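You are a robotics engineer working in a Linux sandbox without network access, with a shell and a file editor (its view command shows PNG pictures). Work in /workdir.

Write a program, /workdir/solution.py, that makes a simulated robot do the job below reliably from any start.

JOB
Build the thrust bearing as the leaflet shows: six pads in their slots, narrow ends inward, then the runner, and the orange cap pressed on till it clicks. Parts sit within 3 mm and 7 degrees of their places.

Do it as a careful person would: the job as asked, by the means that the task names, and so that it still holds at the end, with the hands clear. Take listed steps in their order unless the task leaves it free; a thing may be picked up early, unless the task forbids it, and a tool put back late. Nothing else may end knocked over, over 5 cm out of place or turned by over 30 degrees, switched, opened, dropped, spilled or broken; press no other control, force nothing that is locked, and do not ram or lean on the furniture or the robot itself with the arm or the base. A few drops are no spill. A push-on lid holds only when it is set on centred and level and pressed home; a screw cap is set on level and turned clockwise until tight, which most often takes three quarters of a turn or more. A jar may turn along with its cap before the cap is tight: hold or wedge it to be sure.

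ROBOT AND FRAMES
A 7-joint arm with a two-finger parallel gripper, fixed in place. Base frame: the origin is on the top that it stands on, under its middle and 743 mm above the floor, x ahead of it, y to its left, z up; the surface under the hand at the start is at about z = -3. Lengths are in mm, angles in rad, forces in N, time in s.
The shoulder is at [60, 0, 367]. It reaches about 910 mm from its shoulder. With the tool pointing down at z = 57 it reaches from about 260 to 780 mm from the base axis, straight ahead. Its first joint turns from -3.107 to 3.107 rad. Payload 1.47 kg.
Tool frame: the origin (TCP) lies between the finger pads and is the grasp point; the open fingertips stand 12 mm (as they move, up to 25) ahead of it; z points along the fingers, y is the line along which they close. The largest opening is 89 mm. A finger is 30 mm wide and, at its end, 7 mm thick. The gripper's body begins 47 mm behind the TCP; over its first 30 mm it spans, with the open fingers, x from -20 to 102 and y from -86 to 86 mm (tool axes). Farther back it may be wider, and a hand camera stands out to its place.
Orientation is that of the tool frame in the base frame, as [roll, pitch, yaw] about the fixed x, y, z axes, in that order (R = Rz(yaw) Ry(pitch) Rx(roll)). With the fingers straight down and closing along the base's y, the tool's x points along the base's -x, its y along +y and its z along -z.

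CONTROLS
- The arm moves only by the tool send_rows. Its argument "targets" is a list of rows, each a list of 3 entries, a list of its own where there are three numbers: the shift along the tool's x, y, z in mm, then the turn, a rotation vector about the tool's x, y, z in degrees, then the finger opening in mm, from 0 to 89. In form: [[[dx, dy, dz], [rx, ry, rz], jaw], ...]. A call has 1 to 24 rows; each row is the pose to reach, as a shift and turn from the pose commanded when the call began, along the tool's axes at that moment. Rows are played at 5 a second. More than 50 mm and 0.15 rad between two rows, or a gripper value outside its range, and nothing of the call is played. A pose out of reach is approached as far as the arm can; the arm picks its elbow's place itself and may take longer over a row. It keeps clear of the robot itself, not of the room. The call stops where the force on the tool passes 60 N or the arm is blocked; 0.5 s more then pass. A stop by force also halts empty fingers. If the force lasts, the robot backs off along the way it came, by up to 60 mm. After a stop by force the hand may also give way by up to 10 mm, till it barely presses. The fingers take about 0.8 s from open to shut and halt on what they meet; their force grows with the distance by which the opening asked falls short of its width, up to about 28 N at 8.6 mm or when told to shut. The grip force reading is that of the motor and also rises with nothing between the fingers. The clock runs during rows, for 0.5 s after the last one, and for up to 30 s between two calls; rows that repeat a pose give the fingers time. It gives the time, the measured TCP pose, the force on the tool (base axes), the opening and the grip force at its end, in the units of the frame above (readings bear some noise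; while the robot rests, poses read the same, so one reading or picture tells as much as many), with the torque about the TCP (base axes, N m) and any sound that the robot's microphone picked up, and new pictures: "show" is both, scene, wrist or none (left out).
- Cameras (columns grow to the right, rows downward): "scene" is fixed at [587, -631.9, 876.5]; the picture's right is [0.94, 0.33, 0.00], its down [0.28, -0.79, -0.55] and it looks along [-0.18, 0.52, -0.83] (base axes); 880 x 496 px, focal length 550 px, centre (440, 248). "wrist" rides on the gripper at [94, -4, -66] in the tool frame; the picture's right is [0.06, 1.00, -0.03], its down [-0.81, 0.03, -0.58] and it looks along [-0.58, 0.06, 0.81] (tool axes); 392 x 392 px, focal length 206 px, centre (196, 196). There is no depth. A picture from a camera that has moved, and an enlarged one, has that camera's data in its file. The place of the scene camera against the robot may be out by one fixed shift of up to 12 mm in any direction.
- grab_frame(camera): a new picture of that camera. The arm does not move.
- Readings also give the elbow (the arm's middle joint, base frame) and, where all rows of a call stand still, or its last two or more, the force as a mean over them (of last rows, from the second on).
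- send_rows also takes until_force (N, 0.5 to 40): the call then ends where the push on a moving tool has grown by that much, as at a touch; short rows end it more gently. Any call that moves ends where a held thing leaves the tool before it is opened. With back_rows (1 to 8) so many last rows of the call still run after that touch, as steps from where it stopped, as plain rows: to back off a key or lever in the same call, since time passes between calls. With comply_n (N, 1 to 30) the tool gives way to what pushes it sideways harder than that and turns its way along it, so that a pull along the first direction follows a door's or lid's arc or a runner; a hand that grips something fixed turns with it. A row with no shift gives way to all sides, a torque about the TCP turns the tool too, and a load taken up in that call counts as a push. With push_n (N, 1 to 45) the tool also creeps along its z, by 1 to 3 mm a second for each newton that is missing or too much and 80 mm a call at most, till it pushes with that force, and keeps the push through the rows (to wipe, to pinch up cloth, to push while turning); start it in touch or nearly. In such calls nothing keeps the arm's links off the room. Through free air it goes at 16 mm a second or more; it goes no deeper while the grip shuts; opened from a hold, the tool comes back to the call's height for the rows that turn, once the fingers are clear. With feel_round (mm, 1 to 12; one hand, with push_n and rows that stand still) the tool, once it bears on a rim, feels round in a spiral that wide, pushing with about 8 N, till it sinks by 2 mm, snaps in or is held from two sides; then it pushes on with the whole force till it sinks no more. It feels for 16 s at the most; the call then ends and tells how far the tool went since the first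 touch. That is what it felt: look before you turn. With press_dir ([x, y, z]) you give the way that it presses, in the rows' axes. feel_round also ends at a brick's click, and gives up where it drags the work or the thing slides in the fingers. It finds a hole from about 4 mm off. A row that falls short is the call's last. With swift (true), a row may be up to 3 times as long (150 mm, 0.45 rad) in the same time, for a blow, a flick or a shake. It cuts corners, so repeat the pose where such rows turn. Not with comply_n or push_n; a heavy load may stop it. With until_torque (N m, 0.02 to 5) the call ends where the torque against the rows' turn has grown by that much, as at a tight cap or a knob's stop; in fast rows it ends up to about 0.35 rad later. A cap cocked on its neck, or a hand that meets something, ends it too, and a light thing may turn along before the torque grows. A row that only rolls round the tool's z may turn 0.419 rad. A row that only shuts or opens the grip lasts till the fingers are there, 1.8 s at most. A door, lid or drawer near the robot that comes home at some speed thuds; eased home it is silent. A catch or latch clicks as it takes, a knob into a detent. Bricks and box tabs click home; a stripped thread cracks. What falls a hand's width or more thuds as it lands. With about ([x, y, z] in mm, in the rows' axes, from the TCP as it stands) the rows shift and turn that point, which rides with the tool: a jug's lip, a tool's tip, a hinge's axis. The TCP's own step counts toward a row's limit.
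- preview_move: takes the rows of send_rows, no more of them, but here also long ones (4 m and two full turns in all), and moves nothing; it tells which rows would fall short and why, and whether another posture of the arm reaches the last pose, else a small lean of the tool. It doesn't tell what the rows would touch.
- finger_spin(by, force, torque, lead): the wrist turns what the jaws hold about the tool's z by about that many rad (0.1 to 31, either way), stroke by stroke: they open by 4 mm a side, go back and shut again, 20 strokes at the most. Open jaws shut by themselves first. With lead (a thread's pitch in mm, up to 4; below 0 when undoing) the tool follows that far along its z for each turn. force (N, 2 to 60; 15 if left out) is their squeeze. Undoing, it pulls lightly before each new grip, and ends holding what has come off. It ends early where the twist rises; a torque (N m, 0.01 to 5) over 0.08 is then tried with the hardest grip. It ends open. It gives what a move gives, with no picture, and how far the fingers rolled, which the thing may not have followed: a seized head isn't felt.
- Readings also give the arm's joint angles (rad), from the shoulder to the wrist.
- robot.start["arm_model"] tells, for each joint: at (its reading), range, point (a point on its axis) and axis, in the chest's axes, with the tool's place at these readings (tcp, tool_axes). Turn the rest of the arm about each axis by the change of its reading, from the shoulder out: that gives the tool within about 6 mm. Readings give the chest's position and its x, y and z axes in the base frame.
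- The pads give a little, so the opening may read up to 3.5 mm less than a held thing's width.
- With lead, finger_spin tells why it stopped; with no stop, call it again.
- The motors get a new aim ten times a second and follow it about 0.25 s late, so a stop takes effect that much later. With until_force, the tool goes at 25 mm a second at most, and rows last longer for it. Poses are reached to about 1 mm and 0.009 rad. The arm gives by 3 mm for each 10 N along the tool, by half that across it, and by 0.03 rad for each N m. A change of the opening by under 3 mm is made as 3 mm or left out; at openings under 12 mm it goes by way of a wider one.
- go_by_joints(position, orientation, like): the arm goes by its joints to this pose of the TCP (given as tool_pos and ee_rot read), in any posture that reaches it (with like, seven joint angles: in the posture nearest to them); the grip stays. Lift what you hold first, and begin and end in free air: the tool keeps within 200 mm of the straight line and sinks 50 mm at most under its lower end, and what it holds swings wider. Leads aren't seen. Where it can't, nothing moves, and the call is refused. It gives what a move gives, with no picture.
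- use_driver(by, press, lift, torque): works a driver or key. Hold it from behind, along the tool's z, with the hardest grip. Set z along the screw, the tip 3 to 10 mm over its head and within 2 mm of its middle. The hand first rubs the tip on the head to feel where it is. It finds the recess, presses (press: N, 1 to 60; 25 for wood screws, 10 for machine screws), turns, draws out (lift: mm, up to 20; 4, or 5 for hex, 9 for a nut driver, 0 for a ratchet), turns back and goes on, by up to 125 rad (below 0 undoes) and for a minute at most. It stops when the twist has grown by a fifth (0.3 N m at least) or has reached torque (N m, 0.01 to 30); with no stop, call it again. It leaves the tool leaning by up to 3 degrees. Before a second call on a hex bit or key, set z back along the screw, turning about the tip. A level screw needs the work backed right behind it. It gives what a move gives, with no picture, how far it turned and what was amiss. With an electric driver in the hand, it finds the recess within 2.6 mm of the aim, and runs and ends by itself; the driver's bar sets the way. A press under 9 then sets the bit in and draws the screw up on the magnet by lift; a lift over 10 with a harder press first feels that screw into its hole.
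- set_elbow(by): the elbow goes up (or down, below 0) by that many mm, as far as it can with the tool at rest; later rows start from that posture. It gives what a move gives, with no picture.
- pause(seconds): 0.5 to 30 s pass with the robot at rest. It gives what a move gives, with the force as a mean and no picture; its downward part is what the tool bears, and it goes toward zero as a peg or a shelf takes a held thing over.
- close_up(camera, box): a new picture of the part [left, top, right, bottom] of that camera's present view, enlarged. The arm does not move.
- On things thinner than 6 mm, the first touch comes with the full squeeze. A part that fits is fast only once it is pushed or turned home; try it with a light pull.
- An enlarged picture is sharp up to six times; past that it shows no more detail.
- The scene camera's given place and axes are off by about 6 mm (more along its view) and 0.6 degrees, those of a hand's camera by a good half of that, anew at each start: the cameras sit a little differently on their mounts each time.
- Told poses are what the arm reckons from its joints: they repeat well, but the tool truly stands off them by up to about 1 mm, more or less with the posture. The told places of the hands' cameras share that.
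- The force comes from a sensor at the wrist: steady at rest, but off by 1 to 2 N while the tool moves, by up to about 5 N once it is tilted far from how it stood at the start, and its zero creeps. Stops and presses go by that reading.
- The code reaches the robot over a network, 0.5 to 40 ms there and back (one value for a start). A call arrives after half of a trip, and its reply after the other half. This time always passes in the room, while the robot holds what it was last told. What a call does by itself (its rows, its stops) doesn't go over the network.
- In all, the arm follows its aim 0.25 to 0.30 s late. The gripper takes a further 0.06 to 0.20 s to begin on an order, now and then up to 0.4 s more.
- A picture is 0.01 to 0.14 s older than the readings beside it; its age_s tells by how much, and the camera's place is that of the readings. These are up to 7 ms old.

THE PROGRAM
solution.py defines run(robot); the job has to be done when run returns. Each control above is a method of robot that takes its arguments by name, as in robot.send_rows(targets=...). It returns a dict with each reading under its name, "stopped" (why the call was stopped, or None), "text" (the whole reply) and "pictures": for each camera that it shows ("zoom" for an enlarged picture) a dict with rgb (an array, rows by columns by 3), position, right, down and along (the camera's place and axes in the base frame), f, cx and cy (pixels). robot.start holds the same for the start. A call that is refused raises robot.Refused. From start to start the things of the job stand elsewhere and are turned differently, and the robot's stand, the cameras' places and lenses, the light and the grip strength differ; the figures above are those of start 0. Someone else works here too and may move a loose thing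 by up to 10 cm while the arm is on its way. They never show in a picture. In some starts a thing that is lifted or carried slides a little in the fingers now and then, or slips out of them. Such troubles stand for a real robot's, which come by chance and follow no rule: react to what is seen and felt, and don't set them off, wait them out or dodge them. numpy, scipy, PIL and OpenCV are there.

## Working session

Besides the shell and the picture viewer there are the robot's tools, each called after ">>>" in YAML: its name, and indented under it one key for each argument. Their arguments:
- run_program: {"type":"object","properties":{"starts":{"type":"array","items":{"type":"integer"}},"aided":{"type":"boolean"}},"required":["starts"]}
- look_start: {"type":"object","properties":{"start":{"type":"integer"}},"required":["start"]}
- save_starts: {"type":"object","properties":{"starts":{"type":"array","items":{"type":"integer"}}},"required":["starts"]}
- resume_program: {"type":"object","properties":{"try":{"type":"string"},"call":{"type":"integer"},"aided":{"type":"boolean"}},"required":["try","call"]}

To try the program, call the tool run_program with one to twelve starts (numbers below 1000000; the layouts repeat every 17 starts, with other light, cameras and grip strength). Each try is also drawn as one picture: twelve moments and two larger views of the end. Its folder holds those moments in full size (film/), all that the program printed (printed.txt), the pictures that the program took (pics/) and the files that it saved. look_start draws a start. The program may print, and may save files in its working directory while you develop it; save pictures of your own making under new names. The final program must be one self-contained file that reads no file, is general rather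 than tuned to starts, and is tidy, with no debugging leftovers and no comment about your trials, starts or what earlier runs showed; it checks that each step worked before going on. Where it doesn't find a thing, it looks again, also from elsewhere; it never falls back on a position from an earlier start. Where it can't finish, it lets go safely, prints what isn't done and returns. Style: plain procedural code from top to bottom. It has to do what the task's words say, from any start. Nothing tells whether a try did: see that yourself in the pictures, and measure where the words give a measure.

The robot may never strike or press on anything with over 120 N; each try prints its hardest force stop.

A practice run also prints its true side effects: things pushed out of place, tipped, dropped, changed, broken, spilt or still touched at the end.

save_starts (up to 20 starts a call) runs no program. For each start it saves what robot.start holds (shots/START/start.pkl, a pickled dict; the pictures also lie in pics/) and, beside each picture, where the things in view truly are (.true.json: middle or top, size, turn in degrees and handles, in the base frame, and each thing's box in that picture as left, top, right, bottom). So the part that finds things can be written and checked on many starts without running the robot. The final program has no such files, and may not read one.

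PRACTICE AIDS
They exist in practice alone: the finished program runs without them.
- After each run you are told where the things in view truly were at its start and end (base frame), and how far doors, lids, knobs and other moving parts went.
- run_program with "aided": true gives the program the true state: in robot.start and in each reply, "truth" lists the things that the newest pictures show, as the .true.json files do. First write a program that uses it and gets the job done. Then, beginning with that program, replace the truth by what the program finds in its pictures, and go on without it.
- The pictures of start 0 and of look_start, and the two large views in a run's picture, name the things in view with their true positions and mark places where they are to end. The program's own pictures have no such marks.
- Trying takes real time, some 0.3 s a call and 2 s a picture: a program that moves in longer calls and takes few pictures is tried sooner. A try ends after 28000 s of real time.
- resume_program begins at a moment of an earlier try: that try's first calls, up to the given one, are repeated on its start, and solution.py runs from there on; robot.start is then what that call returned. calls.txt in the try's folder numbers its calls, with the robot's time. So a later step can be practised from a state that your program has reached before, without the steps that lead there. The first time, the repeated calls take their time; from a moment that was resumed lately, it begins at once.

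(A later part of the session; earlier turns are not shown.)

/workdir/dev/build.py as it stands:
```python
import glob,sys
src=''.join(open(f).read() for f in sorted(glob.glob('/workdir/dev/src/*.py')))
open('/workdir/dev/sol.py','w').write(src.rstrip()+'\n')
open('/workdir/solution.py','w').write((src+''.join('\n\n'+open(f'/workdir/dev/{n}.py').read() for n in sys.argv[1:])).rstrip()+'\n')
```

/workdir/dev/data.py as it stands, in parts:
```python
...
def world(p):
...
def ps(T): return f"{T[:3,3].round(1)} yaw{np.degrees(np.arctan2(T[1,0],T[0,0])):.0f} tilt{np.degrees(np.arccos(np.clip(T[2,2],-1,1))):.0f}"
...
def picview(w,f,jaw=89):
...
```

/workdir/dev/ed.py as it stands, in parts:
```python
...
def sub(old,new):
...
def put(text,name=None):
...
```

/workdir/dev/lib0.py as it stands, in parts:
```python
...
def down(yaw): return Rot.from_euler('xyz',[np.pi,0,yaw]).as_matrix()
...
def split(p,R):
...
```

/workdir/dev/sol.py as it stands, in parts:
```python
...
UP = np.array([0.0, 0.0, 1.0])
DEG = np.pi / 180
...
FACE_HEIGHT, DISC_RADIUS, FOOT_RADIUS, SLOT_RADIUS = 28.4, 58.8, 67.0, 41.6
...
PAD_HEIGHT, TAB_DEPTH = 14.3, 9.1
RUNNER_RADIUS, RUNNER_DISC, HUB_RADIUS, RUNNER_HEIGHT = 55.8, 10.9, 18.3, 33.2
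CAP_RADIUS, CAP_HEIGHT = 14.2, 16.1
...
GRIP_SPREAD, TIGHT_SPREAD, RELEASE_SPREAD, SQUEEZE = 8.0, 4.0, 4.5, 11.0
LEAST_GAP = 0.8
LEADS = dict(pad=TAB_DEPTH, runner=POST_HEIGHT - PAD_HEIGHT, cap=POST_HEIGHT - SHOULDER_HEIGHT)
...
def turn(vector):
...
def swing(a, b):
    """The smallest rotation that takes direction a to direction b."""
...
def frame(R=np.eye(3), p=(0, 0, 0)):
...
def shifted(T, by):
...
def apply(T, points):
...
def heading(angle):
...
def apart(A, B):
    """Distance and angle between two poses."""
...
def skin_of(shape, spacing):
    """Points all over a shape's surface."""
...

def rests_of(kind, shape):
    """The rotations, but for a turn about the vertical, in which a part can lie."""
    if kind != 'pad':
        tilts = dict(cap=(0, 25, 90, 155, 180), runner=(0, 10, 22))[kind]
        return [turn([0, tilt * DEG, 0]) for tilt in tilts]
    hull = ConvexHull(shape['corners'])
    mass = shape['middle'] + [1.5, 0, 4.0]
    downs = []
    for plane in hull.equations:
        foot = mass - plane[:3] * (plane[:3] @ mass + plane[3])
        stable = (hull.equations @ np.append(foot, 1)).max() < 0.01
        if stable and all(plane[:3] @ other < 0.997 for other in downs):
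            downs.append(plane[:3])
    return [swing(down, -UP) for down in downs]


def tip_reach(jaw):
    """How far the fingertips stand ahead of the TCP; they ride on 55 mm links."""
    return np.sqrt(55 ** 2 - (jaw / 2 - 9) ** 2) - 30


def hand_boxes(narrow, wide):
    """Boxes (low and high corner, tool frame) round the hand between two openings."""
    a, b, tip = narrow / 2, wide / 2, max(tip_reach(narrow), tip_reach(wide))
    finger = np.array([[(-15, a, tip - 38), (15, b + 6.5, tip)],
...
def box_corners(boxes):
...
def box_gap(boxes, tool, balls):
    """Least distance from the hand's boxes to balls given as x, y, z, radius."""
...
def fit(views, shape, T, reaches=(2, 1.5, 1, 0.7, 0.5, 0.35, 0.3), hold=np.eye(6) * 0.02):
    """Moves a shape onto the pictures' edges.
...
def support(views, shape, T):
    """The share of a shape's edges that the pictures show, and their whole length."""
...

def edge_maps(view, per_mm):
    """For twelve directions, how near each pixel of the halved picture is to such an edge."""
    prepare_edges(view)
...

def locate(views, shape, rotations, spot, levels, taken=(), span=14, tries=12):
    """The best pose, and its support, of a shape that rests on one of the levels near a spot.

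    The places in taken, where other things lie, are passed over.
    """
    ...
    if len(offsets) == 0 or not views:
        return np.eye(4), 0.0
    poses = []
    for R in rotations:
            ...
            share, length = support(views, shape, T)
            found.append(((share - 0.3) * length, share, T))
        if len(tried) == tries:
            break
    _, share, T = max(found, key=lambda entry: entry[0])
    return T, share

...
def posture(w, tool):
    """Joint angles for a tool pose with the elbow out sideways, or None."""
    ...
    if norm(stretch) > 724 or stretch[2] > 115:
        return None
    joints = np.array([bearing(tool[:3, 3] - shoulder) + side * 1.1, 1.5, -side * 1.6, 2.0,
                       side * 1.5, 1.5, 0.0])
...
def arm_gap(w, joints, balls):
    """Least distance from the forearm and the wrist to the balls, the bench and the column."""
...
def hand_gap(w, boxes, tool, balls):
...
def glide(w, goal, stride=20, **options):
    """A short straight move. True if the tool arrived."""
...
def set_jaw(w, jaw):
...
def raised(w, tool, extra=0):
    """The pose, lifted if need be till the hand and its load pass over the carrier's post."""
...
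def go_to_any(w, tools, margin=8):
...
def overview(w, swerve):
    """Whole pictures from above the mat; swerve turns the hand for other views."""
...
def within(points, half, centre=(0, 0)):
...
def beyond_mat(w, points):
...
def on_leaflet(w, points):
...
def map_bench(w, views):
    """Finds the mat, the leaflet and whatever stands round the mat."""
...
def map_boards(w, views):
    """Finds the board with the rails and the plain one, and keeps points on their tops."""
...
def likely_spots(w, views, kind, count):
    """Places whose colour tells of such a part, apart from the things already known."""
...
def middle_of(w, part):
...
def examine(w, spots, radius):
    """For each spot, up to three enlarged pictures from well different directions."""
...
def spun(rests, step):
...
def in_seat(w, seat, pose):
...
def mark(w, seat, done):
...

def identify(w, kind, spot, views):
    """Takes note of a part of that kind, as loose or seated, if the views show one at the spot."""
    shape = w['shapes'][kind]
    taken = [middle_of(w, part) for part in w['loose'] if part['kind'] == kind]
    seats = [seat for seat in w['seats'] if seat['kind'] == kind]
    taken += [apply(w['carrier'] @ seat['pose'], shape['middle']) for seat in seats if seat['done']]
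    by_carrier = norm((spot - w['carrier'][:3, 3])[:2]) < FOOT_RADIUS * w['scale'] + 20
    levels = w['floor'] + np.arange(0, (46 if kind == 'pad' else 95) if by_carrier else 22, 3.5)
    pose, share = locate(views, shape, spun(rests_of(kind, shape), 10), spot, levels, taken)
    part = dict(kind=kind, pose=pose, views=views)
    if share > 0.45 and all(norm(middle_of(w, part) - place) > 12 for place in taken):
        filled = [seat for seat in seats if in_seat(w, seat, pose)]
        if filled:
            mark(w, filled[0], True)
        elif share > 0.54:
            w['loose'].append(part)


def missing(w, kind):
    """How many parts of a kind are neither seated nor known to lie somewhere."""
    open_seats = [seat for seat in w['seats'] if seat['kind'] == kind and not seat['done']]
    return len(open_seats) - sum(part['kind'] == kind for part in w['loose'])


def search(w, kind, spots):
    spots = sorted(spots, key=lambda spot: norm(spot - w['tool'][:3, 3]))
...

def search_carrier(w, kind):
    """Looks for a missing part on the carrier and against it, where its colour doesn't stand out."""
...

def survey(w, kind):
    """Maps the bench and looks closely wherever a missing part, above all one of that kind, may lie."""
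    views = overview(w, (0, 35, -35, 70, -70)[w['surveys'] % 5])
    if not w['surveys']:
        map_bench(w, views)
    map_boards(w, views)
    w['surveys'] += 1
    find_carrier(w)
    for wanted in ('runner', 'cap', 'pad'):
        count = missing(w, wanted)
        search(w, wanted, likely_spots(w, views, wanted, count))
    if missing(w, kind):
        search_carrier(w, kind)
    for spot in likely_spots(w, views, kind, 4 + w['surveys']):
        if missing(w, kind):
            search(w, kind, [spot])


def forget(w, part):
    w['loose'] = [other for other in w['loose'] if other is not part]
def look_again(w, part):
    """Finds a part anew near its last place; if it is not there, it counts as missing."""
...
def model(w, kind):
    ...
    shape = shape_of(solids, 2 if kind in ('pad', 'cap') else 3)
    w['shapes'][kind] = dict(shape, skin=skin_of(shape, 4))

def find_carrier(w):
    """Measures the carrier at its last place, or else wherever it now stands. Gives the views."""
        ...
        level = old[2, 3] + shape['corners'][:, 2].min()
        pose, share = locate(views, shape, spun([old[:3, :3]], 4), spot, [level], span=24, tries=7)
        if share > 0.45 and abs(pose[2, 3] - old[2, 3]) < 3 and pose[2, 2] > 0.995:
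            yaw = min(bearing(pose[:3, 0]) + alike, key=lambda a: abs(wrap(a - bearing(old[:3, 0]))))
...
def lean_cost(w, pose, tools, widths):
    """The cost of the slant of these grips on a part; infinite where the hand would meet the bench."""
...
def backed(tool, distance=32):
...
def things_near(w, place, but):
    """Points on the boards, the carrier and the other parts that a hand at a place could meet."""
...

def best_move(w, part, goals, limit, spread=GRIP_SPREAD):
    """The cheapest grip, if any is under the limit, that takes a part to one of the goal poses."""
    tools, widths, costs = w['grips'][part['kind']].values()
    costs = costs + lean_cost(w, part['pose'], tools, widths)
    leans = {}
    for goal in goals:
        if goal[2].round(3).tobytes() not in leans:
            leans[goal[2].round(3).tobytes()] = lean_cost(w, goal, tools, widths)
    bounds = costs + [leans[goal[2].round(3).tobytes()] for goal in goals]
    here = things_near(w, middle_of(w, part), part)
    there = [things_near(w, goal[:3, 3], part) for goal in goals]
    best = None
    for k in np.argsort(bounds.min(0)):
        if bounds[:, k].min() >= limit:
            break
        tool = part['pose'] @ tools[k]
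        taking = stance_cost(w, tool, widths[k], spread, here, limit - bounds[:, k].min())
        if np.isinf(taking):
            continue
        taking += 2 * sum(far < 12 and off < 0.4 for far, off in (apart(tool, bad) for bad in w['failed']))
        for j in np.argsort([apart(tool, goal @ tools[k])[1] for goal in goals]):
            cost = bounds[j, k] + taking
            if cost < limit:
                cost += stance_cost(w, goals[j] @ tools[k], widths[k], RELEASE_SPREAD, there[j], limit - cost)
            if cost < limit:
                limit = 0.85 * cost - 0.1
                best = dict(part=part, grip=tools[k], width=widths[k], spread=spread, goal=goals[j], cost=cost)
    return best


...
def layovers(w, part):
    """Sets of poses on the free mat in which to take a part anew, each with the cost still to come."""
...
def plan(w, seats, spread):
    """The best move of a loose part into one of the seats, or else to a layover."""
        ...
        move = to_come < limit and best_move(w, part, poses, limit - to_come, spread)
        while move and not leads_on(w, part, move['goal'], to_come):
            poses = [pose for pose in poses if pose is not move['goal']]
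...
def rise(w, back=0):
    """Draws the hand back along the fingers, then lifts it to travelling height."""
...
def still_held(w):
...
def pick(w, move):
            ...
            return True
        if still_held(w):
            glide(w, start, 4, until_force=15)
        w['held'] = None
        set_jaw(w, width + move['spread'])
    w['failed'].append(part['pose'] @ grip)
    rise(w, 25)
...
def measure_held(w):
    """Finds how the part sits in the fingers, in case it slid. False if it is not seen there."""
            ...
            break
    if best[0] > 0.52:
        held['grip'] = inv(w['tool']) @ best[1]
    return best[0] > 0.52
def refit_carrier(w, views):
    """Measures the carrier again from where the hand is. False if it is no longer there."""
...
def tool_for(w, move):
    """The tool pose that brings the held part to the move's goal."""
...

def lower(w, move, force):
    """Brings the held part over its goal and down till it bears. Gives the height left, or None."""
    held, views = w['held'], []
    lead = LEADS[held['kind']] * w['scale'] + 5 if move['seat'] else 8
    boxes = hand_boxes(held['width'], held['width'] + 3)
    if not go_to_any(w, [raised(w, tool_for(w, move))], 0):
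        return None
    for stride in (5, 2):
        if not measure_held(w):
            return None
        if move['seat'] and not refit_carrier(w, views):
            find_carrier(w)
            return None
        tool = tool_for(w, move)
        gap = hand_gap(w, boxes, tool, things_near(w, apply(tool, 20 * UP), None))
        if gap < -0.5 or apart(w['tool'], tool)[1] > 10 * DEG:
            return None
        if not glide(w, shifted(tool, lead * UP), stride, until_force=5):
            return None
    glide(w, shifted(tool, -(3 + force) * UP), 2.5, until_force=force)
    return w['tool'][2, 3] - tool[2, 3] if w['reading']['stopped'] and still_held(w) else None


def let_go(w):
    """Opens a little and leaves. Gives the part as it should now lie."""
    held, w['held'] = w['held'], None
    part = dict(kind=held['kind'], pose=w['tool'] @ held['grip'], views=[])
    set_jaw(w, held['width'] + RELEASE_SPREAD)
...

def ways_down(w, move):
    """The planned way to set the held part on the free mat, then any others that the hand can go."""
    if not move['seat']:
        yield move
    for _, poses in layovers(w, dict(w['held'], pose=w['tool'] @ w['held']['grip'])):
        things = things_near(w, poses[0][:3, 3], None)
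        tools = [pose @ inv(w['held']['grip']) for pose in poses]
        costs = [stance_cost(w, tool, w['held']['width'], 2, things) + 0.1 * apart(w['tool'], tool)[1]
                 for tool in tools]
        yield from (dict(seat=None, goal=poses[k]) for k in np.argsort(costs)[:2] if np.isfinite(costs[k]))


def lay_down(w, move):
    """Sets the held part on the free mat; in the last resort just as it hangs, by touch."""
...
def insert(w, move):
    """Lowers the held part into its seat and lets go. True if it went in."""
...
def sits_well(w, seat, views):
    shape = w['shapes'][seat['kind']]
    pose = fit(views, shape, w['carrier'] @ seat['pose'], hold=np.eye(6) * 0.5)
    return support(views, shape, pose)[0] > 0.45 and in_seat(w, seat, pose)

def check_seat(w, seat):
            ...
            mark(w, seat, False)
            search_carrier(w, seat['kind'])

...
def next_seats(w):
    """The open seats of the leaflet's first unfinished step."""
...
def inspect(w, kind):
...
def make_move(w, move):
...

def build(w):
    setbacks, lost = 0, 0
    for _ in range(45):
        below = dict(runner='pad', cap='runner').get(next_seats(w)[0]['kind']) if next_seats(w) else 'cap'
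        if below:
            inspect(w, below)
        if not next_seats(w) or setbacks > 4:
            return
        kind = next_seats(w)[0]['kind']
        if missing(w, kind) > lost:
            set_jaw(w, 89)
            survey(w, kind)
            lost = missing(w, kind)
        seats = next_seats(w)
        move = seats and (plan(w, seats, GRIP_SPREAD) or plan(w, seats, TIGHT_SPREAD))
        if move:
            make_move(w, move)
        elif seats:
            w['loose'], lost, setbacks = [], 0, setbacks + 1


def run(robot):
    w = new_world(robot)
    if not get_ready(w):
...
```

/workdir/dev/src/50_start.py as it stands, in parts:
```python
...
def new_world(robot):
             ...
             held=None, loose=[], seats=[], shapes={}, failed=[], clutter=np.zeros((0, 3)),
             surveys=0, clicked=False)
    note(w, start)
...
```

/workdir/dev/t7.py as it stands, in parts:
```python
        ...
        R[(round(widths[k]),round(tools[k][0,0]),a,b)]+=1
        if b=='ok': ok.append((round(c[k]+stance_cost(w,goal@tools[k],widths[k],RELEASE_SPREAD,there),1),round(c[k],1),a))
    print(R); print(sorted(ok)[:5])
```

View /workdir/runs/019_start8/o269_loc504.jpg

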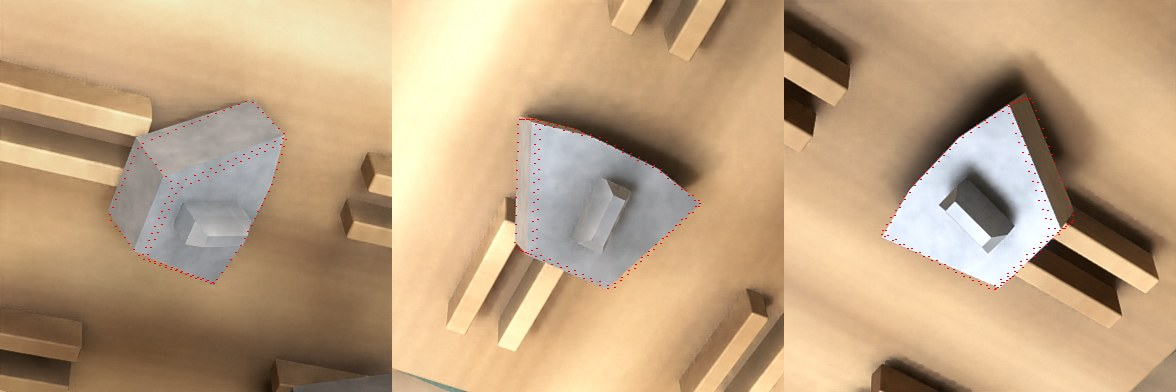

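```bash
cd /workdir && export OMP_NUM_THREADS=1 OPENBLAS_NUM_THREADS=1 && cat dev/ed.py && cat > dev/t8.py <<'E'
from data import *
import sol; from sol import *
import time
w=world('runs/019_start8/d233_map.pkl'); w['held']=None
sh=w['shapes']['pad']
def sphere(n):
    k=np.arange(n)+0.5; z=1-2*k/n
    return [swing(np.sqrt(1-c*c)*heading(2.39996*i)+c*UP,UP) for i,c in zip(k,z)]
F=frame(np.diag([1.,-1,-1]),PAD_HEIGHT*w['scale']*UP)
for calls,spots in (((245,248,251),[(504,-402,16.3)]),((263,266,269),[(504,-402,16.3)]),((254,257,260),[(441,-289,21.7),(441,-237,21.7),(415,-211,21.7),(363,-263,21.7),(389,-289,21.7)])):
  views=[picview(w,f'runs/019_start8/pics/{c}_zoom.png') for c in calls]
  for spot in spots:
    spot=np.array(spot); levels=w['floor']+np.arange(0,22 if len(spots)==1 else 46,3.5)
    for name,R in (('rests',spun(rests_of('pad',sh),10)),('dense',spun(sphere(110),15))):
        t=time.time(); T,s=locate(views,sh,R,spot,levels)
        T2=fit(views,sh,T@F)
        print(calls,name,len(R),ps(T),np.round(support(views,sh,T),2),'twin',np.round(support(views,sh,T2),2),round(time.time()-t,1))
E
ls runs/019_start8/pics | grep -E '^24[58]'; python3 dev/t8.py
```

```text
import glob,re
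FILES=sorted(glob.glob('/workdir/dev/src/*.py'))
def sub(old,new):
    hits=[f for f in FILES if old in open(f).read()]
    assert len(hits)==1 and open(hits[0]).read().count(old)==1,(old,hits)
    s=open(hits[0]).read(); open(hits[0],'w').write(s.replace(old,new))
def body(name):
    for f in FILES:
        m=re.search(r'^def %s\(.*?(?=\n\n\n|\Z)'%name,open(f).read(),re.S|re.M)
        if m: return m.group(0).rstrip('\n')
    raise KeyError(name)
def put(text,name=None):
    "replaces function `name` (default: the first defined in text) by text"
    text=text.strip('\n'); sub(body(name or re.search(r'def (\w+)',text).group(1)),text)
def drop(name): sub(body(name)+'\n\n\n','')Traceback (most recent call last):
  File "/workdir/dev/t8.py", line 11, in <module>
    views=[picview(w,f'runs/019_start8/pics/{c}_zoom.png') for c in calls]
           ~~~~~~~^^^^^^^^^^^^^^^^^^^^^^^^^^^^^^^^^^^^^^^^
  File "/workdir/dev/data.py", line 19, in picview
    j=json.load(open(f[:-3]+'json')); j['rgb']=np.array(Image.open(f).convert('RGB'))
                ~~~~^^^^^^^^^^^^^^^
FileNotFoundError: [Errno 2] No such file or directory: 'runs/019_start8/pics/245_zoom.json'
```

```bash
cd /workdir && ls runs/019_start8/pics | grep png | tr '\n' ' ' | cut -c1-1500; ls runs/019_start8/pics | wc -l; ls runs/019_start8 | grep -v '^[od][0-9]'; du -sh runs; df -h /workdir | tail -1
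```

```text
000_scene.png 000_wrist.png 009_wrist.png 013_zoom.png 016_zoom.png 020_zoom.png 023_zoom.png 027_zoom.png 030_zoom.png 034_zoom.png 038_zoom.png 041_wrist.png 045_zoom.png 048_zoom.png 052_zoom.png 055_zoom.png 059_zoom.png 062_zoom.png 066_zoom.png 069_zoom.png 075_wrist.png 078_wrist.png 082_wrist.png 086_wrist.png 089_wrist.png 093_wrist.png 096_wrist.png 1002_zoom.png 1005_zoom.png 1008_zoom.png 100_wrist.png 1013_zoom.png 1015_zoom.png 1025_zoom.png 1027_zoom.png 1035_zoom.png 1038_zoom.png 1041_zoom.png 1045_zoom.png 1048_zoom.png 104_zoom.png 1058_zoom.png 1060_zoom.png 1068_zoom.png 1071_zoom.png 1074_zoom.png 1078_zoom.png 107_zoom.png 1080_zoom.png 1090_zoom.png 1093_zoom.png 1101_zoom.png 1104_zoom.png 1107_zoom.png 1111_zoom.png 1113_zoom.png 111_zoom.png 1123_zoom.png 1125_zoom.png 1133_zoom.png 1136_zoom.png 1139_zoom.png 1144_zoom.png 1146_zoom.png 114_zoom.png 1156_zoom.png 1162_wrist.png 1165_wrist.png 1168_wrist.png 1171_wrist.png 1174_wrist.png 1177_wrist.png 117_zoom.png 1180_wrist.png 1183_wrist.png 1186_zoom.png 1189_zoom.png 1192_zoom.png 1195_zoom.png 1198_zoom.png 1201_zoom.png 1204_zoom.png 1208_zoom.png 1211_zoom.png 1215_zoom.png 1217_zoom.png 121_zoom.png 1227_zoom.png 1229_zoom.png 1237_zoom.png 1240_zoom.png 1243_zoom.png 1248_zoom.png 124_zoom.png 1250_zoom.png 1260_zoom.png 1262_zoom.png 1270_zoom.png 1273_zoom.png 1276_zoom.png 1280_zoom.png 1282_zoom.png 128_zoom.png 1292_zoom.png 1294_zoom.png 1303_zoom.png 1306_zoom.png 1309_zoom.png 1313
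1038
calls.txt
film
film.png
log.txt
pics
printed.txt
solution.py
3.3G	runs
/dev/vda        252G  4.9G   77G   6% /
```

```bash
cd /workdir && export OMP_NUM_THREADS=1 OPENBLAS_NUM_THREADS=1 && cat >> dev/data.py <<'E'
def zoomfile(run,call):
    calls=[int(l.split()[0]) for l in open(f'/workdir/runs/{run}/calls.txt') if 'close_up' in l]
    pics=sorted(glob.glob(f'/workdir/runs/{run}/pics/*_zoom.png'),key=lambda p:int(p.split('/')[-1].split('_')[0]))
    return pics[calls.index(call)]
E
sed -i "s#f'runs/019_start8/pics/{c}_zoom.png'#zoomfile('019_start8',c)#" dev/t8.py; python3 dev/t8.py
```

```text
(245, 248, 251) rests 432 [ 507.5 -400.7    2.9] yaw10 tilt5 [  0.46 839.18] twin [  0.39 744.22] 0.9
(245, 248, 251) dense 2640 [ 503.5 -401.1   22.1] yaw126 tilt155 [  0.91 744.05] twin [  0.76 763.3 ] 3.0
(263, 266, 269) rests 432 [ 507.2 -406.3   11.5] yaw125 tilt32 [  0.54 759.75] twin [  0.88 722.7 ] 0.8
(263, 266, 269) dense 2640 [ 503.6 -401.    22.1] yaw126 tilt155 [  0.88 722.7 ] twin [  0.71 786.04] 3.0
(254, 257, 260) rests 432 [ 449.5 -304.3   48. ] yaw-118 tilt26 [  0.5  139.81] twin [  0.56 110.52] 0.8
(254, 257, 260) dense 2640 [ 427.9 -276.1    2.1] yaw-46 tilt34 [  0.35 823.16] twin [  0.29 778.41] 3.4
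(254, 257, 260) rests 432 [ 430.8 -251.5    7.7] yaw-18 tilt3 [  0.42 862.22] twin [  0.3  764.88] 0.8
(254, 257, 260) dense 2640 [ 431.3 -250.7    7.1] yaw-16 tilt3 [  0.39 832.68] twin [  0.31 719.62] 3.4
(254, 257, 260) rests 432 [ 428.1 -216.7    7.4] yaw30 tilt3 [  0.4  803.33] twin [  0.34 705.  ] 0.8
(254, 257, 260) dense 2640 [ 428.3 -216.5    7.3] yaw31 tilt2 [  0.4  819.13] twin [  0.34 705.16] 3.3
(254, 257, 260) rests 432 [ 350.3 -258.4    7.7] yaw-152 tilt5 [  0.36 834.07] twin [  0.3  787.06] 0.8
(254, 257, 260) dense 2640 [ 350.2 -258.5    7.7] yaw-152 tilt5 [  0.36 832.86] twin [  0.3  789.21] 3.4
(254, 257, 260) rests 432 [ 398.7 -280.8    7.5] yaw-78 tilt3 [  0.37 874.85] twin [  0.31 791.1 ] 0.8
(254, 257, 260) dense 2640 [ 387.4 -281.6    7.5] yaw-92 tilt4 [  0.37 849.69] twin [  0.31 784.39] 3.4
```

```bash
cd /workdir && awk -F'[][ ]' '($2>=425 && $2<=480) || ($2>=710 && $2<=752)' runs/019_start8/log.txt | cut -c1-150 | head -40
```

```text
[427 662s]  refit True 0.86 d[ 0.0 -0.0  0.1] r[ 0.1 -0.0 -0.0]
[429 667s]  refit True 0.6 d[-0.0  0.0 -0.0] r[ 0.0  0.0 -0.0]
[435 676s]  pick True jaw -0.2 F27.3
[445 696s]  held True 0.94 1 d[-0.1 -0.3  1.6] r[ 0.6 -1.1 -1.0] jaw -0.2
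[445 696s]  lower None d[ -1.2  -1.5 106.2] r[1.2 0.0 1.0] [0.3, -0.5, -1.1] False
[450 699s]  held True 0.93 1 d[-0.5  0.3  0.2] r[0.0 0.1 0.1] jaw -0.2
[450 699s]  lower None d[  0.2   0.1 106.1] r[ 0.1  0.2 -0.0] [0.4, -0.3, -1.1] False
[460 711s]  held True 0.93 1 d[-0.4 -0.1  0.3] r[-0.2 -0.3 -0.3] jaw -0.2
[462 716s]  held True 0.93 1 d[ 0.3 -0.2  0.3] r[0.2 0.1 0.3] jaw -0.2
[464 718s]  lower -0.3 d[ 0.5 -0.3 -0.3] r[0.1 0.0 0.1] [0.6, 0.4, 0.2] True
[478 738s]  locate [ 256.3 -448.8    7.5] 3 -> [ 256.2 -448.7    8.0] yaw174 tilt90 0.88 0.7s
[478 738s] PLAN 8.0 pad [ 256.3 -446.1    8.1] yaw174 tilt90 w28 cost6.7 lean34/65 camx-0.0 -> [ 256.0 -446.0    2.4] yaw150 tilt0 0.3s
[710 1066s]  locate [ 254.8 -448.9    7.8] 3 -> [ 255.1 -448.5    7.2] yaw-18 tilt90 0.92 0.9s
[710 1066s] PLAN 8.0 pad [ 256.4 -446.3    7.4] yaw-18 tilt90 w42 cost2.8 lean35/55 camx-0.6 -> [ 256.0 -446.0    2.4] yaw60 tilt0 1.8s
[716 1076s]  refit True 0.88 d[ 0.1 -0.0  0.1] r[-0.0 -0.1  0.0]
[718 1080s]  refit True 0.87 d[-0.0 -0.0  0.1] r[ 0.1 -0.1 -0.0]
[724 1089s]  pick True jaw 0.0 F27.2
[733 1100s]  held True 0.96 1 d[ 0.6 -0.9 -0.1] r[ 0.0  0.2 -0.3] jaw 0.0
[735 1105s]  held True 0.81 1 d[-0.5  0.1  2.0] r[ 0.1  5.1 -0.2] jaw 0.0
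[737 1108s]  lower 0.0 d[ 0.8 -0.1  0.0] r[ 0.0  0.0 -0.2] [0.3, -0.1, 0.2] True
[751 1124s]  locate [ 256.6 -446.2    5.1] 3 -> [ 266.7 -432.3    9.6] yaw132 tilt91 0.33 0.9s
```

```bash
cd /workdir && export OMP_NUM_THREADS=1 OPENBLAS_NUM_THREADS=1 && cat > /tmp/a.py <<'E'
import sys; sys.path.insert(0,'/workdir/dev')
from data import *
import sol; from sol import *
w=world('runs/019_start8/d421_plan.pkl'); w['held']=None
m=plan(w,next_seats(w),8)
tool=m['goal']@m['grip']; b=hand_boxes(m['width'],m['width']+3)
c=apply(tool,box_corners(b))[:,2].reshape(-1,8).min(1)-w['floor']; print(c)
for R in rests_of('pad',w['shapes']['pad']): print(R[2].round(2), round(np.degrees(np.arccos(R[2,2].clip(-1,1)))))
E
python3 /tmp/a.py; cat dev/t4.py
```

```text
[ 3.91 13.24 19.55 26.98  3.91 13.24 19.55 26.98 21.86  5.11 96.84 74.84]
[0.25 0.57 0.78] 39
[-0.   -0.42  0.91] 25
[ 0.25 -0.57  0.78] 39
[0.   0.42 0.91] 25
[0.4  0.92 0.  ] 90
[1. 0. 0.] 90
[ 0.4  -0.92  0.  ] 90
[0.7  0.   0.71] 45
[0. 0. 1.] 0
[-0.71  0.    0.7 ] 46
[-1.  0.  0.] 90
[-0.  0. -1.] 180
from data import *
from sol import *
import time
from multiprocessing import Pool
w=world('runs/014_start8/d268_plan.pkl')
sh=w['shapes']['pad']; rests=rests_of('pad',sh); G=w['grips']['pad']; print({k:len(g['cost']) for k,g in w['grips'].items()})
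w['loose']=[]; spot=free_spot(w,None); seats=[s for s in w['seats'] if s['kind']=='pad' and not s['done']][:1]
def job(a):
    kind,R0=a; o=[]; sh=w['shapes'][kind]
    for yaw in range(0,360,60):
        R=turn(UP*yaw*DEG)@R0; part=dict(kind=kind,pose=frame(R,spot-(sh['corners']@R[2]).min()*UP)); w['loose']=[part]
        t=time.process_time(); m=plan(w,seats if kind=='pad' else w['seats'][-1:]); t=time.process_time()-t
        o.append(f"{'S' if m['seat'] else round(np.degrees(np.arccos(m['goal'][2,2])))}/w{m['width']:.0f}/c{m['cost']:.1f}/{t:.0f}s" if m else f'none/{t:.0f}s')
    return f"{kind} {R0[2]} "+' '.join(o)
for r in Pool(2).map(job,[('pad',R) for R in rests if R[2,1]>-0.01]+[('cap',R) for R in rests_of('cap',None)[::2]],1): print(r)
```

```bash
cd /workdir/dev && cp -r src src_bak_019 && cat > /tmp/e.py <<'E'
import sys; sys.path.insert(0,'/workdir/dev')
from ed import *

# --- shapes: any slant, twin
put('''
def rests_of(kind, shape):
    """The rotations, but for a turn about the vertical, in which a part can lie on a flat top."""
    if kind != 'pad':
        return [turn([0, tilt * DEG, 0]) for tilt in dict(cap=(0, 90, 180), runner=(0,))[kind]]
    hull = ConvexHull(shape['corners'])
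    mass = shape['middle'] + [1.5, 0, 4.0]
    downs = []
    for plane in hull.equations:
        foot = mass - plane[:3] * (plane[:3] @ mass + plane[3])
        stable = (hull.equations @ np.append(foot, 1)).max() < 0.01
        if stable and all(plane[:3] @ other < 0.997 for other in downs):
            downs.append(plane[:3])
    return [swing(down, -UP) for down in downs]


def slants_of(kind):
    """Likewise for a part that is propped on something."""
    if kind != 'pad':
        tilts = dict(cap=range(15, 180, 15), runner=range(6, 70, 6))[kind]
        return [turn([0, tilt * DEG, 0]) for tilt in tilts]
    spiral = enumerate(np.linspace(-0.99, 0.99, 110))
    return [swing(np.sqrt(1 - z * z) * heading(2.4 * k) + z * UP, UP) for k, z in spiral]
''')

sub('''def edge_maps(view, per_mm):''','''def right_way_up(views, shape, T):
    """A part's body looks much the same upside down. Gives whichever pose the views show better."""
    twin = fit(views, shape, T @ shape['upturn'], hold=np.eye(6) * 0.5)
    return twin if support(views, shape, twin)[0] > support(views, shape, T)[0] + 0.02 else T


def edge_maps(view, per_mm):''')

put('''
def identify(w, kind, spot, views):
    """Takes note of a part of that kind, as loose or seated, if the views show one at the spot."""
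    shape = w['shapes'][kind]
    taken = [middle_of(w, part) for part in w['loose'] if part['kind'] == kind]
    seats = [seat for seat in w['seats'] if seat['kind'] == kind]
    taken += [apply(w['carrier'] @ seat['pose'], shape['middle']) for seat in seats if seat['done']]
    by_carrier = norm((spot - w['carrier'][:3, 3])[:2]) < FOOT_RADIUS * w['scale'] + 20
    levels = w['floor'] + np.arange(0, (46 if kind == 'pad' else 95) if by_carrier else 26, 3.5)
    best = (0, None)
    for rotations in (spun(rests_of(kind, shape), 10), spun(slants_of(kind), 15)):
        pose = locate(views, shape, rotations, spot, levels, taken) if best[0] < 0.75 else None
        if pose is not None:
            pose = right_way_up(views, shape, pose)
            share, length = support(views, shape, pose)
            if share > best[0] and length > 220:
                best = (share, pose)
    share, part = best[0], dict(kind=kind, pose=best[1], views=views)
    if share > 0.5 and all(norm(middle_of(w, part) - place) > 12 for place in taken):
        filled = [seat for seat in seats if in_seat(w, seat, part['pose'])]
        if filled:
            mark(w, filled[0], True)
        elif share > 0.6 - 0.025 * w['setbacks']:
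            w['loose'].append(part)
''')
sub('''    """The best pose, and its support, of a shape that rests on one of the levels near a spot.

    The places in taken''','''    """The likeliest pose, or None, of a shape that rests on one of the levels near a spot.

    The places in taken''')
sub("        return np.eye(4), 0.0\n","        return None\n")
sub('''            found.append(((share - 0.3) * length, share, T))''','''            found.append(((share - 0.3) * length, T))''')
sub('''    _, share, T = max(found, key=lambda entry: entry[0])
    return T, share''','''    return max(found, key=lambda entry: entry[0])[1]''')
sub('''        pose, share = locate(views, shape, spun([old[:3, :3]], 4), spot, [level], span=24, tries=7)
        if share > 0.45 and abs(pose[2, 3] - old[2, 3]) < 3 and pose[2, 2] > 0.995:''',
'''        pose = locate(views, shape, spun([old[:3, :3]], 4), spot, [level], span=24, tries=7)
        standing = pose is not None and abs(pose[2, 3] - old[2, 3]) < 3 and pose[2, 2] > 0.995
        if standing and support(views, shape, pose)[0] > 0.45:''')
sub('''    w['shapes'][kind] = dict(shape, skin=skin_of(shape, 4))''',
'''    body = dict(pad=PAD_HEIGHT, cap=CAP_HEIGHT).get(kind, RUNNER_DISC) * w['scale']
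    w['shapes'][kind] = dict(shape, skin=skin_of(shape, 4), upturn=frame(turn([np.pi, 0, 0]), body * UP))''')

put('''
def search_round(w, kind, centre):
    """Looks for a missing part on and against a big grey thing, where its colour doesn't stand out."""
    views = examine(w, [centre + 10 * UP], 85)[0] if missing(w, kind) else []
    spots = plan_grid(centre, 78, 26, centre[2]).reshape(-1, 3)
    for spot in sorted(spots, key=lambda spot: norm(spot - centre))[:37]:
        if missing(w, kind):
            identify(w, kind, spot, views)
''','search_carrier')
put('''
def survey(w, kind):
    """Maps the bench and looks closely wherever a missing part, above all one of that kind, may lie."""
    views = overview(w, (0, 35, -35, 70, -70)[w['surveys'] % 5])
    w['surveys'] += 1
    if len(views) < 3:
        return
    if 'mat' not in w:
        map_bench(w, views)
    map_boards(w, views)
    find_carrier(w)
    for wanted in ('runner', 'cap', 'pad'):
        search(w, wanted, likely_spots(w, views, wanted, missing(w, wanted)))
    for pose in [w['carrier']] + [part['pose'] for part in w['loose'] if part['kind'] == 'runner']:
        search_round(w, kind, pose[:3, 3])
    for spot in likely_spots(w, views, kind, 5 + 2 * w['setbacks']):
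        if missing(w, kind):
            search(w, kind, [spot])
''')
sub("search_carrier(w, seat['kind'])","search_round(w, seat['kind'], w['carrier'][:3, 3])")
sub("surveys=0, clicked=False)","surveys=0, setbacks=0, clicked=False)")

# --- planning
put('''
def way_out(w, tool):
    return [tool, backed(tool), raised(w, backed(tool))]


def tightness(w, tool, width, spread, things, limit=np.inf):
    """The cost of how little room the hand has to grip or let go; infinite if it is over the limit."""
    boxes, cost = hand_boxes(width, width + spread), 0
    for back in (0, 14, 32):
        gap = hand_gap(w, boxes, backed(tool, back), things)
        cost = max(cost, max(0, 3.5 - gap) ** 2 / 2)
        if gap < LEAST_GAP or cost >= limit:
            return np.inf
    room = min(box_gap(boxes, T, w['room']) for T in way_out(w, tool) + [shifted(tool, 14 * UP)])
    return cost + 2 * max(0, 1 - room / 20) ** 2 if room > 2 else np.inf


def can_reach(w, tool):
    postures = (posture(w, T) for T in way_out(w, tool))
    return all(joints is not None and arm_gap(w, joints, w['room']) > 0 for joints in postures)
''','stance_cost')
put('''
def best_move(w, part, goals, limit, spread=GRIP_SPREAD):
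    """The cheapest grip, if any is under the limit, that takes a part to one of the goal poses."""
    grips, widths, costs = w['grips'][part['kind']].values()
    rests = [goal[2].round(3).tobytes() for goal in goals]
    leans = {rest: lean_cost(w, goal, grips, widths) for rest, goal in dict(zip(rests, goals)).items()}
    bounds = costs + lean_cost(w, part['pose'], grips, widths) + [leans[rest] for rest in rests]
    here = things_near(w, middle_of(w, part), part)
    there = [things_near(w, goal[:3, 3], part) for goal in goals]
    best = None
    for k in np.argsort(bounds.min(0)):
        if bounds[:, k].min() >= limit:
            break
        grip, width, tool = grips[k], widths[k], part['pose'] @ grips[k]
        taking = tightness(w, tool, width, spread, here, limit - bounds[:, k].min())
        if np.isinf(taking):
            continue
        taking += 2 * sum(far < 12 and off < 0.4 for far, off in (apart(tool, bad) for bad in w['failed']))
        for j in np.argsort([-np.sum(tool[:3, :3] * (goal @ grip)[:3, :3]) for goal in goals]):
            cost = bounds[j, k] + taking
            if cost < limit:
                cost += tightness(w, goals[j] @ grip, width, RELEASE_SPREAD, there[j], limit - cost)
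            if cost < limit and not can_reach(w, tool):
                break
            if cost < limit and can_reach(w, goals[j] @ grip):
                best = dict(part=part, grip=grip, width=width, spread=spread, goal=goals[j], cost=cost)
                limit = 0.85 * cost - 0.1
    return best
''')
put('''
def leads_on(w, part, pose, aims):
    """Whether laying a part in that pose changes something and lets it be taken on to one of the aims."""
    distance, angle = apart(part['pose'], pose)
    if distance < 25 and angle < 20 * DEG:
        return False
    later = dict(w, loose=[other for other in w['loose'] if other is not part])
    return any(best_move(later, dict(part, pose=pose), poses, 8) for poses in aims)
''')
sub('''        while move and not leads_on(w, part, move['goal'], to_come):''',
'''        aims = [option[1] for option in options if option[2] is part and option[0] < to_come]
        while move and aims and not leads_on(w, part, move['goal'], aims[::-1]):''')

# --- handling
sub('''    if best[0] > 0.52:
        held['grip'] = inv(w['tool']) @ best[1]''','''    if best[0] > 0.52:
        held['grip'] = inv(w['tool']) @ right_way_up([view], shape, best[1])''')
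put('''
def lower(w, move, force):
    """Brings the held part over its goal and down till it bears. Gives the height left, or None.

    On the mat the part stays a trifle above its goal if the hand would touch first.
    """
    held, views = w['held'], []
    lead = LEADS[held['kind']] * w['scale'] + 5 if move['seat'] else 8
    boxes = hand_boxes(held['width'], held['width'] + 3)
    if not go_to_any(w, [raised(w, tool_for(w, move))], 0):
        return None
    for stride in (5, 2):
        if not measure_held(w):
            return None
        if move['seat'] and not refit_carrier(w, views):
            find_carrier(w)
            return None
        tool = tool_for(w, move)
        gap = hand_gap(w, boxes, tool, things_near(w, apply(tool, 20 * UP), None))
        if gap < (-0.5 if move['seat'] else -4) or apart(w['tool'], tool)[1] > 10 * DEG:
            return None
        if not glide(w, shifted(tool, lead * UP), stride, until_force=5):
            return None
    short = gap < 0 and not move['seat']
    glide(w, shifted(tool, (0.5 - gap if short else -3 - force) * UP), 2.5, until_force=force)
    return w['tool'][2, 3] - tool[2, 3] if (short or w['reading']['stopped']) and still_held(w) else None
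''')
put('''
def let_go(w, spread):
    """Opens by that much and leaves. Gives the part as it should now lie."""
    held, w['held'] = w['held'], None
    part = dict(kind=held['kind'], pose=w['tool'] @ held['grip'], views=[])
    set_jaw(w, held['width'] + spread)
    rise(w, 26)
    return part
''')
put('''
def ways_down(w, move):
    """The planned way to set the held part on the free mat, then any others that the hand can go."""
    if not move['seat']:
        yield move
    for _, poses in layovers(w, dict(w['held'], pose=w['tool'] @ w['held']['grip'])):
        things = things_near(w, poses[0][:3, 3], None)
        tools = [pose @ inv(w['held']['grip']) for pose in poses]
        costs = [tightness(w, tool, w['held']['width'], 2, things) + 0.1 * apart(w['tool'], tool)[1]
                 for tool in tools]
        fitting = [k for k in np.argsort(costs) if np.isfinite(costs[k]) and can_reach(w, tools[k])]
        yield from (dict(seat=None, goal=poses[k]) for k in fitting[:2])
''')
sub('''    if still_held(w):
        w['loose'].append(let_go(w))
        look_again(w, w['loose'][-1])''','''    if still_held(w):
        width, things = w['held']['width'], things_near(w, apply(w['tool'], 20 * UP), None)
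        roomy = hand_gap(w, hand_boxes(width + 6, width + 18), w['tool'], things) > 0
        w['failed'].append(w['tool'])
        look_again(w, let_go(w, 18 if roomy else RELEASE_SPREAD))''')
sub("            let_go(w)\n","            let_go(w, RELEASE_SPREAD)\n")
sub('''    pose = fit(views, shape, w['carrier'] @ seat['pose'], hold=np.eye(6) * 0.5)
''','''    pose = right_way_up(views, shape, fit(views, shape, w['carrier'] @ seat['pose'], hold=np.eye(6) * 0.5))
''')
put('''
def build(w):
    """Moves one part after the other till all are seated or no way on is found."""
    lost = 0
    for _ in range(70):
        below = dict(runner='pad', cap='runner').get(next_seats(w)[0]['kind']) if next_seats(w) else 'cap'
        if below:
            inspect(w, below)
        if not next_seats(w) or w['setbacks'] > 4:
            return
        kind = next_seats(w)[0]['kind']
        if missing(w, kind) > lost:
            set_jaw(w, 89)
            survey(w, kind)
            lost = missing(w, kind)
        seats = next_seats(w)
        move = seats and (plan(w, seats, GRIP_SPREAD) or plan(w, seats, TIGHT_SPREAD))
        if move:
            make_move(w, move)
        elif seats:
            w['loose'], lost = [], 0
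            w['setbacks'] += 1
''')
E
python3 /tmp/e.py && cd .. && python3 dev/build.py && python3 dev/lint.py
```

```text
unused: []
unused local locate {'score'}
long lines: [751, 992, 1020]
```

```bash
cd /workdir && export OMP_NUM_THREADS=1 OPENBLAS_NUM_THREADS=1 && ls runs/01[89]*/d*_{map,plan}.pkl | grep -v 019_start8 | tr '\n' ' '; cat > dev/t9.py <<'E'
# random dropped poses (crude settling on a height map): is there a plan?
from data import *
import sol; from sol import *
import time
from multiprocessing import Pool
w=world(sys.argv[1]); w['held']=None; w['setbacks']=0; w['failed']=[]
where=sys.argv[2]; N=int(sys.argv[3]); kind=sys.argv[4] if len(sys.argv)>4 else 'pad'
sh=w['shapes'][kind]; skin=skin_of(sh,2.5); mass=sh['middle']+([1.5,0,4] if kind=='pad' else 0)
C=w['carrier'][:3,3]; base=list(w['loose'])
foot=np.array([r*heading(a)-14*UP for a in np.arange(0,6.28,0.02) for r in (60,62,64,66)])*w['scale']
P=np.vstack([w['boards'],apply(w['carrier'],np.vstack([w['shapes']['carrier']['skin'],foot]))]+[apply(p['pose'],w['shapes'][p['kind']]['skin']) for p in base])
H=np.full((1400,1400),w['floor']); ij=np.round(P[:,:2]-C[:2]+700).astype(int); np.maximum.at(H,tuple(ij.T),P[:,2]); H=ndimage.grey_closing(H,6)
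def height(R,xy):
    Q=(skin-mass)@R.T; ij=np.round(Q[:,:2]+xy-C[:2]+700).astype(int); return (H[tuple(ij.T)]-Q[:,2]).max()
def settle(seed):
    g=np.random.default_rng(seed); R=Rotation.random(random_state=seed).as_matrix()
    pads=[p for p in base if p['kind']=='pad']
    if where=='pads': xy=pads[g.integers(len(pads))]['pose'][:2,3]+g.normal(size=2)*35
    elif where=='carrier': xy=C[:2]+g.normal(size=2)*45
    else:
        while True:
            xy=C[:2]+g.uniform(-450,450,2); q=np.r_[xy,0]
            if beyond_mat(w,q)<30 and not on_leaflet(w,q+15*-w['front']) and not within(q,(150,200),(0,45)): break
    z=height(R,xy)
    for k in range(1500):
        R2=turn(g.normal(size=3)*0.04)@R; xy2=xy+g.normal(size=2)*0.5; z2=height(R2,xy2)
        if z2<z-0.15*norm(xy2-xy): R,xy,z=R2,xy2,z2
    return frame(R,np.r_[xy,z]-R@mass)
def job(seed):
    part=dict(kind=kind,pose=settle(seed)); w['loose']=[dict(p,kind='x'+p['kind']) if p['kind']==kind else p for p in base]+[part]; w['shapes']['x'+kind]=sh
    seats=next_seats(w) if kind=='pad' else w['seats'][-1:]
    t=time.process_time(); m=plan(w,seats,8) or plan(w,seats,4); t=time.process_time()-t
    return seed,part['pose'],m and ('S' if m['seat'] else round(np.degrees(np.arccos(m['goal'][2,2]))),m['spread'],round(m['cost'],1)),t
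res=Pool(2).map(job,range(N),1)
print(where,'none:',sum(not r[2] for r in res),'of',N,'tight',sum(bool(r[2]) and r[2][1]==4 for r in res),'direct',sum(bool(r[2]) and r[2][0]=='S' for r in res),'tmax',round(max(r[3] for r in res)))
for s,T,m,t in res:
    if not m: print(s,ps(T),T[2,:3].round(1),'r',round(norm((T[:3,3]-C)[:2])),'leaf',apply(inv(w['leaflet']),T[:3,3])[:2].round(),'mat',round(beyond_mat(w,T[:3,3])),round(t))
E
time python3 dev/t9.py runs/019_start8/d233_map.pkl pads 40
```

```text
runs/018_start0/d031_map.pkl runs/018_start0/d190_plan.pkl runs/018_start0/d219_plan.pkl runs/018_start0/d245_plan.pkl runs/018_start0/d344_map.pkl runs/018_start0/d356_plan.pkl runs/018_start0/d373_map.pkl runs/018_start0/d385_plan.pkl runs/018_start0/d402_map.pkl runs/018_start0/d414_plan.pkl runs/018_start0/d431_map.pkl runs/018_start1/d031_map.pkl runs/018_start1/d247_plan.pkl runs/018_start11/d031_map.pkl runs/018_start11/d188_plan.pkl runs/018_start2/d031_map.pkl runs/018_start2/d187_map.pkl runs/018_start2/d199_plan.pkl runs/018_start2/d224_map.pkl runs/018_start2/d251_plan.pkl runs/018_start2/d304_plan.pkl runs/018_start2/d315_map.pkl runs/018_start2/d353_plan.pkl runs/018_start2/d364_map.pkl runs/018_start2/d398_plan.pkl runs/018_start2/d409_map.pkl runs/018_start2/d448_plan.pkl runs/018_start2/d459_map.pkl runs/018_start2/d497_plan.pkl runs/018_start3/d031_map.pkl runs/018_start3/d188_plan.pkl runs/018_start3/d241_plan.pkl runs/018_start3/d270_plan.pkl runs/018_start4/d031_map.pkl runs/018_start4/d143_plan.pkl runs/018_start4/d215_plan.pkl runs/018_start4/d226_map.pkl runs/018_start4/d250_plan.pkl runs/018_start4/d261_map.pkl runs/018_start4/d285_plan.pkl runs/018_start4/d314_plan.pkl runs/018_start4/d339_map.pkl runs/018_start5/d067_map.pkl runs/018_start5/d216_plan.pkl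 runs/018_start5/d252_plan.pkl runs/018_start8/d031_map.pkl runs/018_start8/d100_map.pkl runs/018_start8/d182_map.pkl runs/018_start8/d195_plan.pkl runs/018_start8/d210_plan.pkl runs/018_start8/d225_plan.pkl runs/018_start8/d276_plan.pkl runs/018_start8/d328_plan.pkl runs/018_start8/d354_map.pkl runs/018_start8/d376_plan.pkl runs/018_start8/d387_map.pkl runs/018_start8/d439_plan.pkl runs/018_start8/d450_map.pkl runs/018_start8/d503_plan.pkl runs/018_start8/d514_map.pkl runs/018_start8/d550_plan.pkl runs/018_start8/d561_map.pkl runs/018_start8/d612_plan.pkl runs/018_start8/d634_map.pkl runs/018_start8/d655_plan.pkl runs/019_start12/d065_map.pkl runs/019_start12/d260_plan.pkl runs/019_start13/d065_map.pkl runs/019_start13/d219_plan.pkl runs/019_start13/d317_plan.pkl runs/019_start13/d356_plan.pkl runs/019_start2/d065_map.pkl runs/019_start2/d265_plan.pkl runs/019_start5/d065_map.pkl runs/019_start5/d273_plan.pkl runs/019_start6/d065_map.pkl runs/019_start6/d260_plan.pkl runs/019_start6/d351_map.pkl runs/019_start6/d369_plan.pkl runs/019_start7/d065_map.pkl runs/019_start7/d246_map.pkl runs/019_start7/d315_map.pkl runs/019_start7/d421_plan.pkl runs/019_start7/d464_map.pkl runs/019_start7/d482_plan.pkl runs/019_start7/d519_plan.pkl runs/019_start7/d687_map.pkl runs/019_start9/d065_map.pkl runs/019_start9/d263_plan.pkl pads none: 3 of 40 tight 0 direct 12 tmax 11
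1 [ 448.  -301.4    7.7] yaw-39 tilt180 [ 0. -0. -1.] r 87 leaf [-180.  -42.] mat -161 11
10 [ 593.  -371.5   17.8] yaw138 tilt90 [-1. -0.  0.] r 244 leaf [-111. -187.] mat -60 3
39 [ 648.7 -336.3    7.3] yaw142 tilt90 [-1. -0.  0.] r 278 leaf [ -46. -195.] mat -11 1
real	0m40.195s
user	1m18.405s
sys	0m0.144s
```

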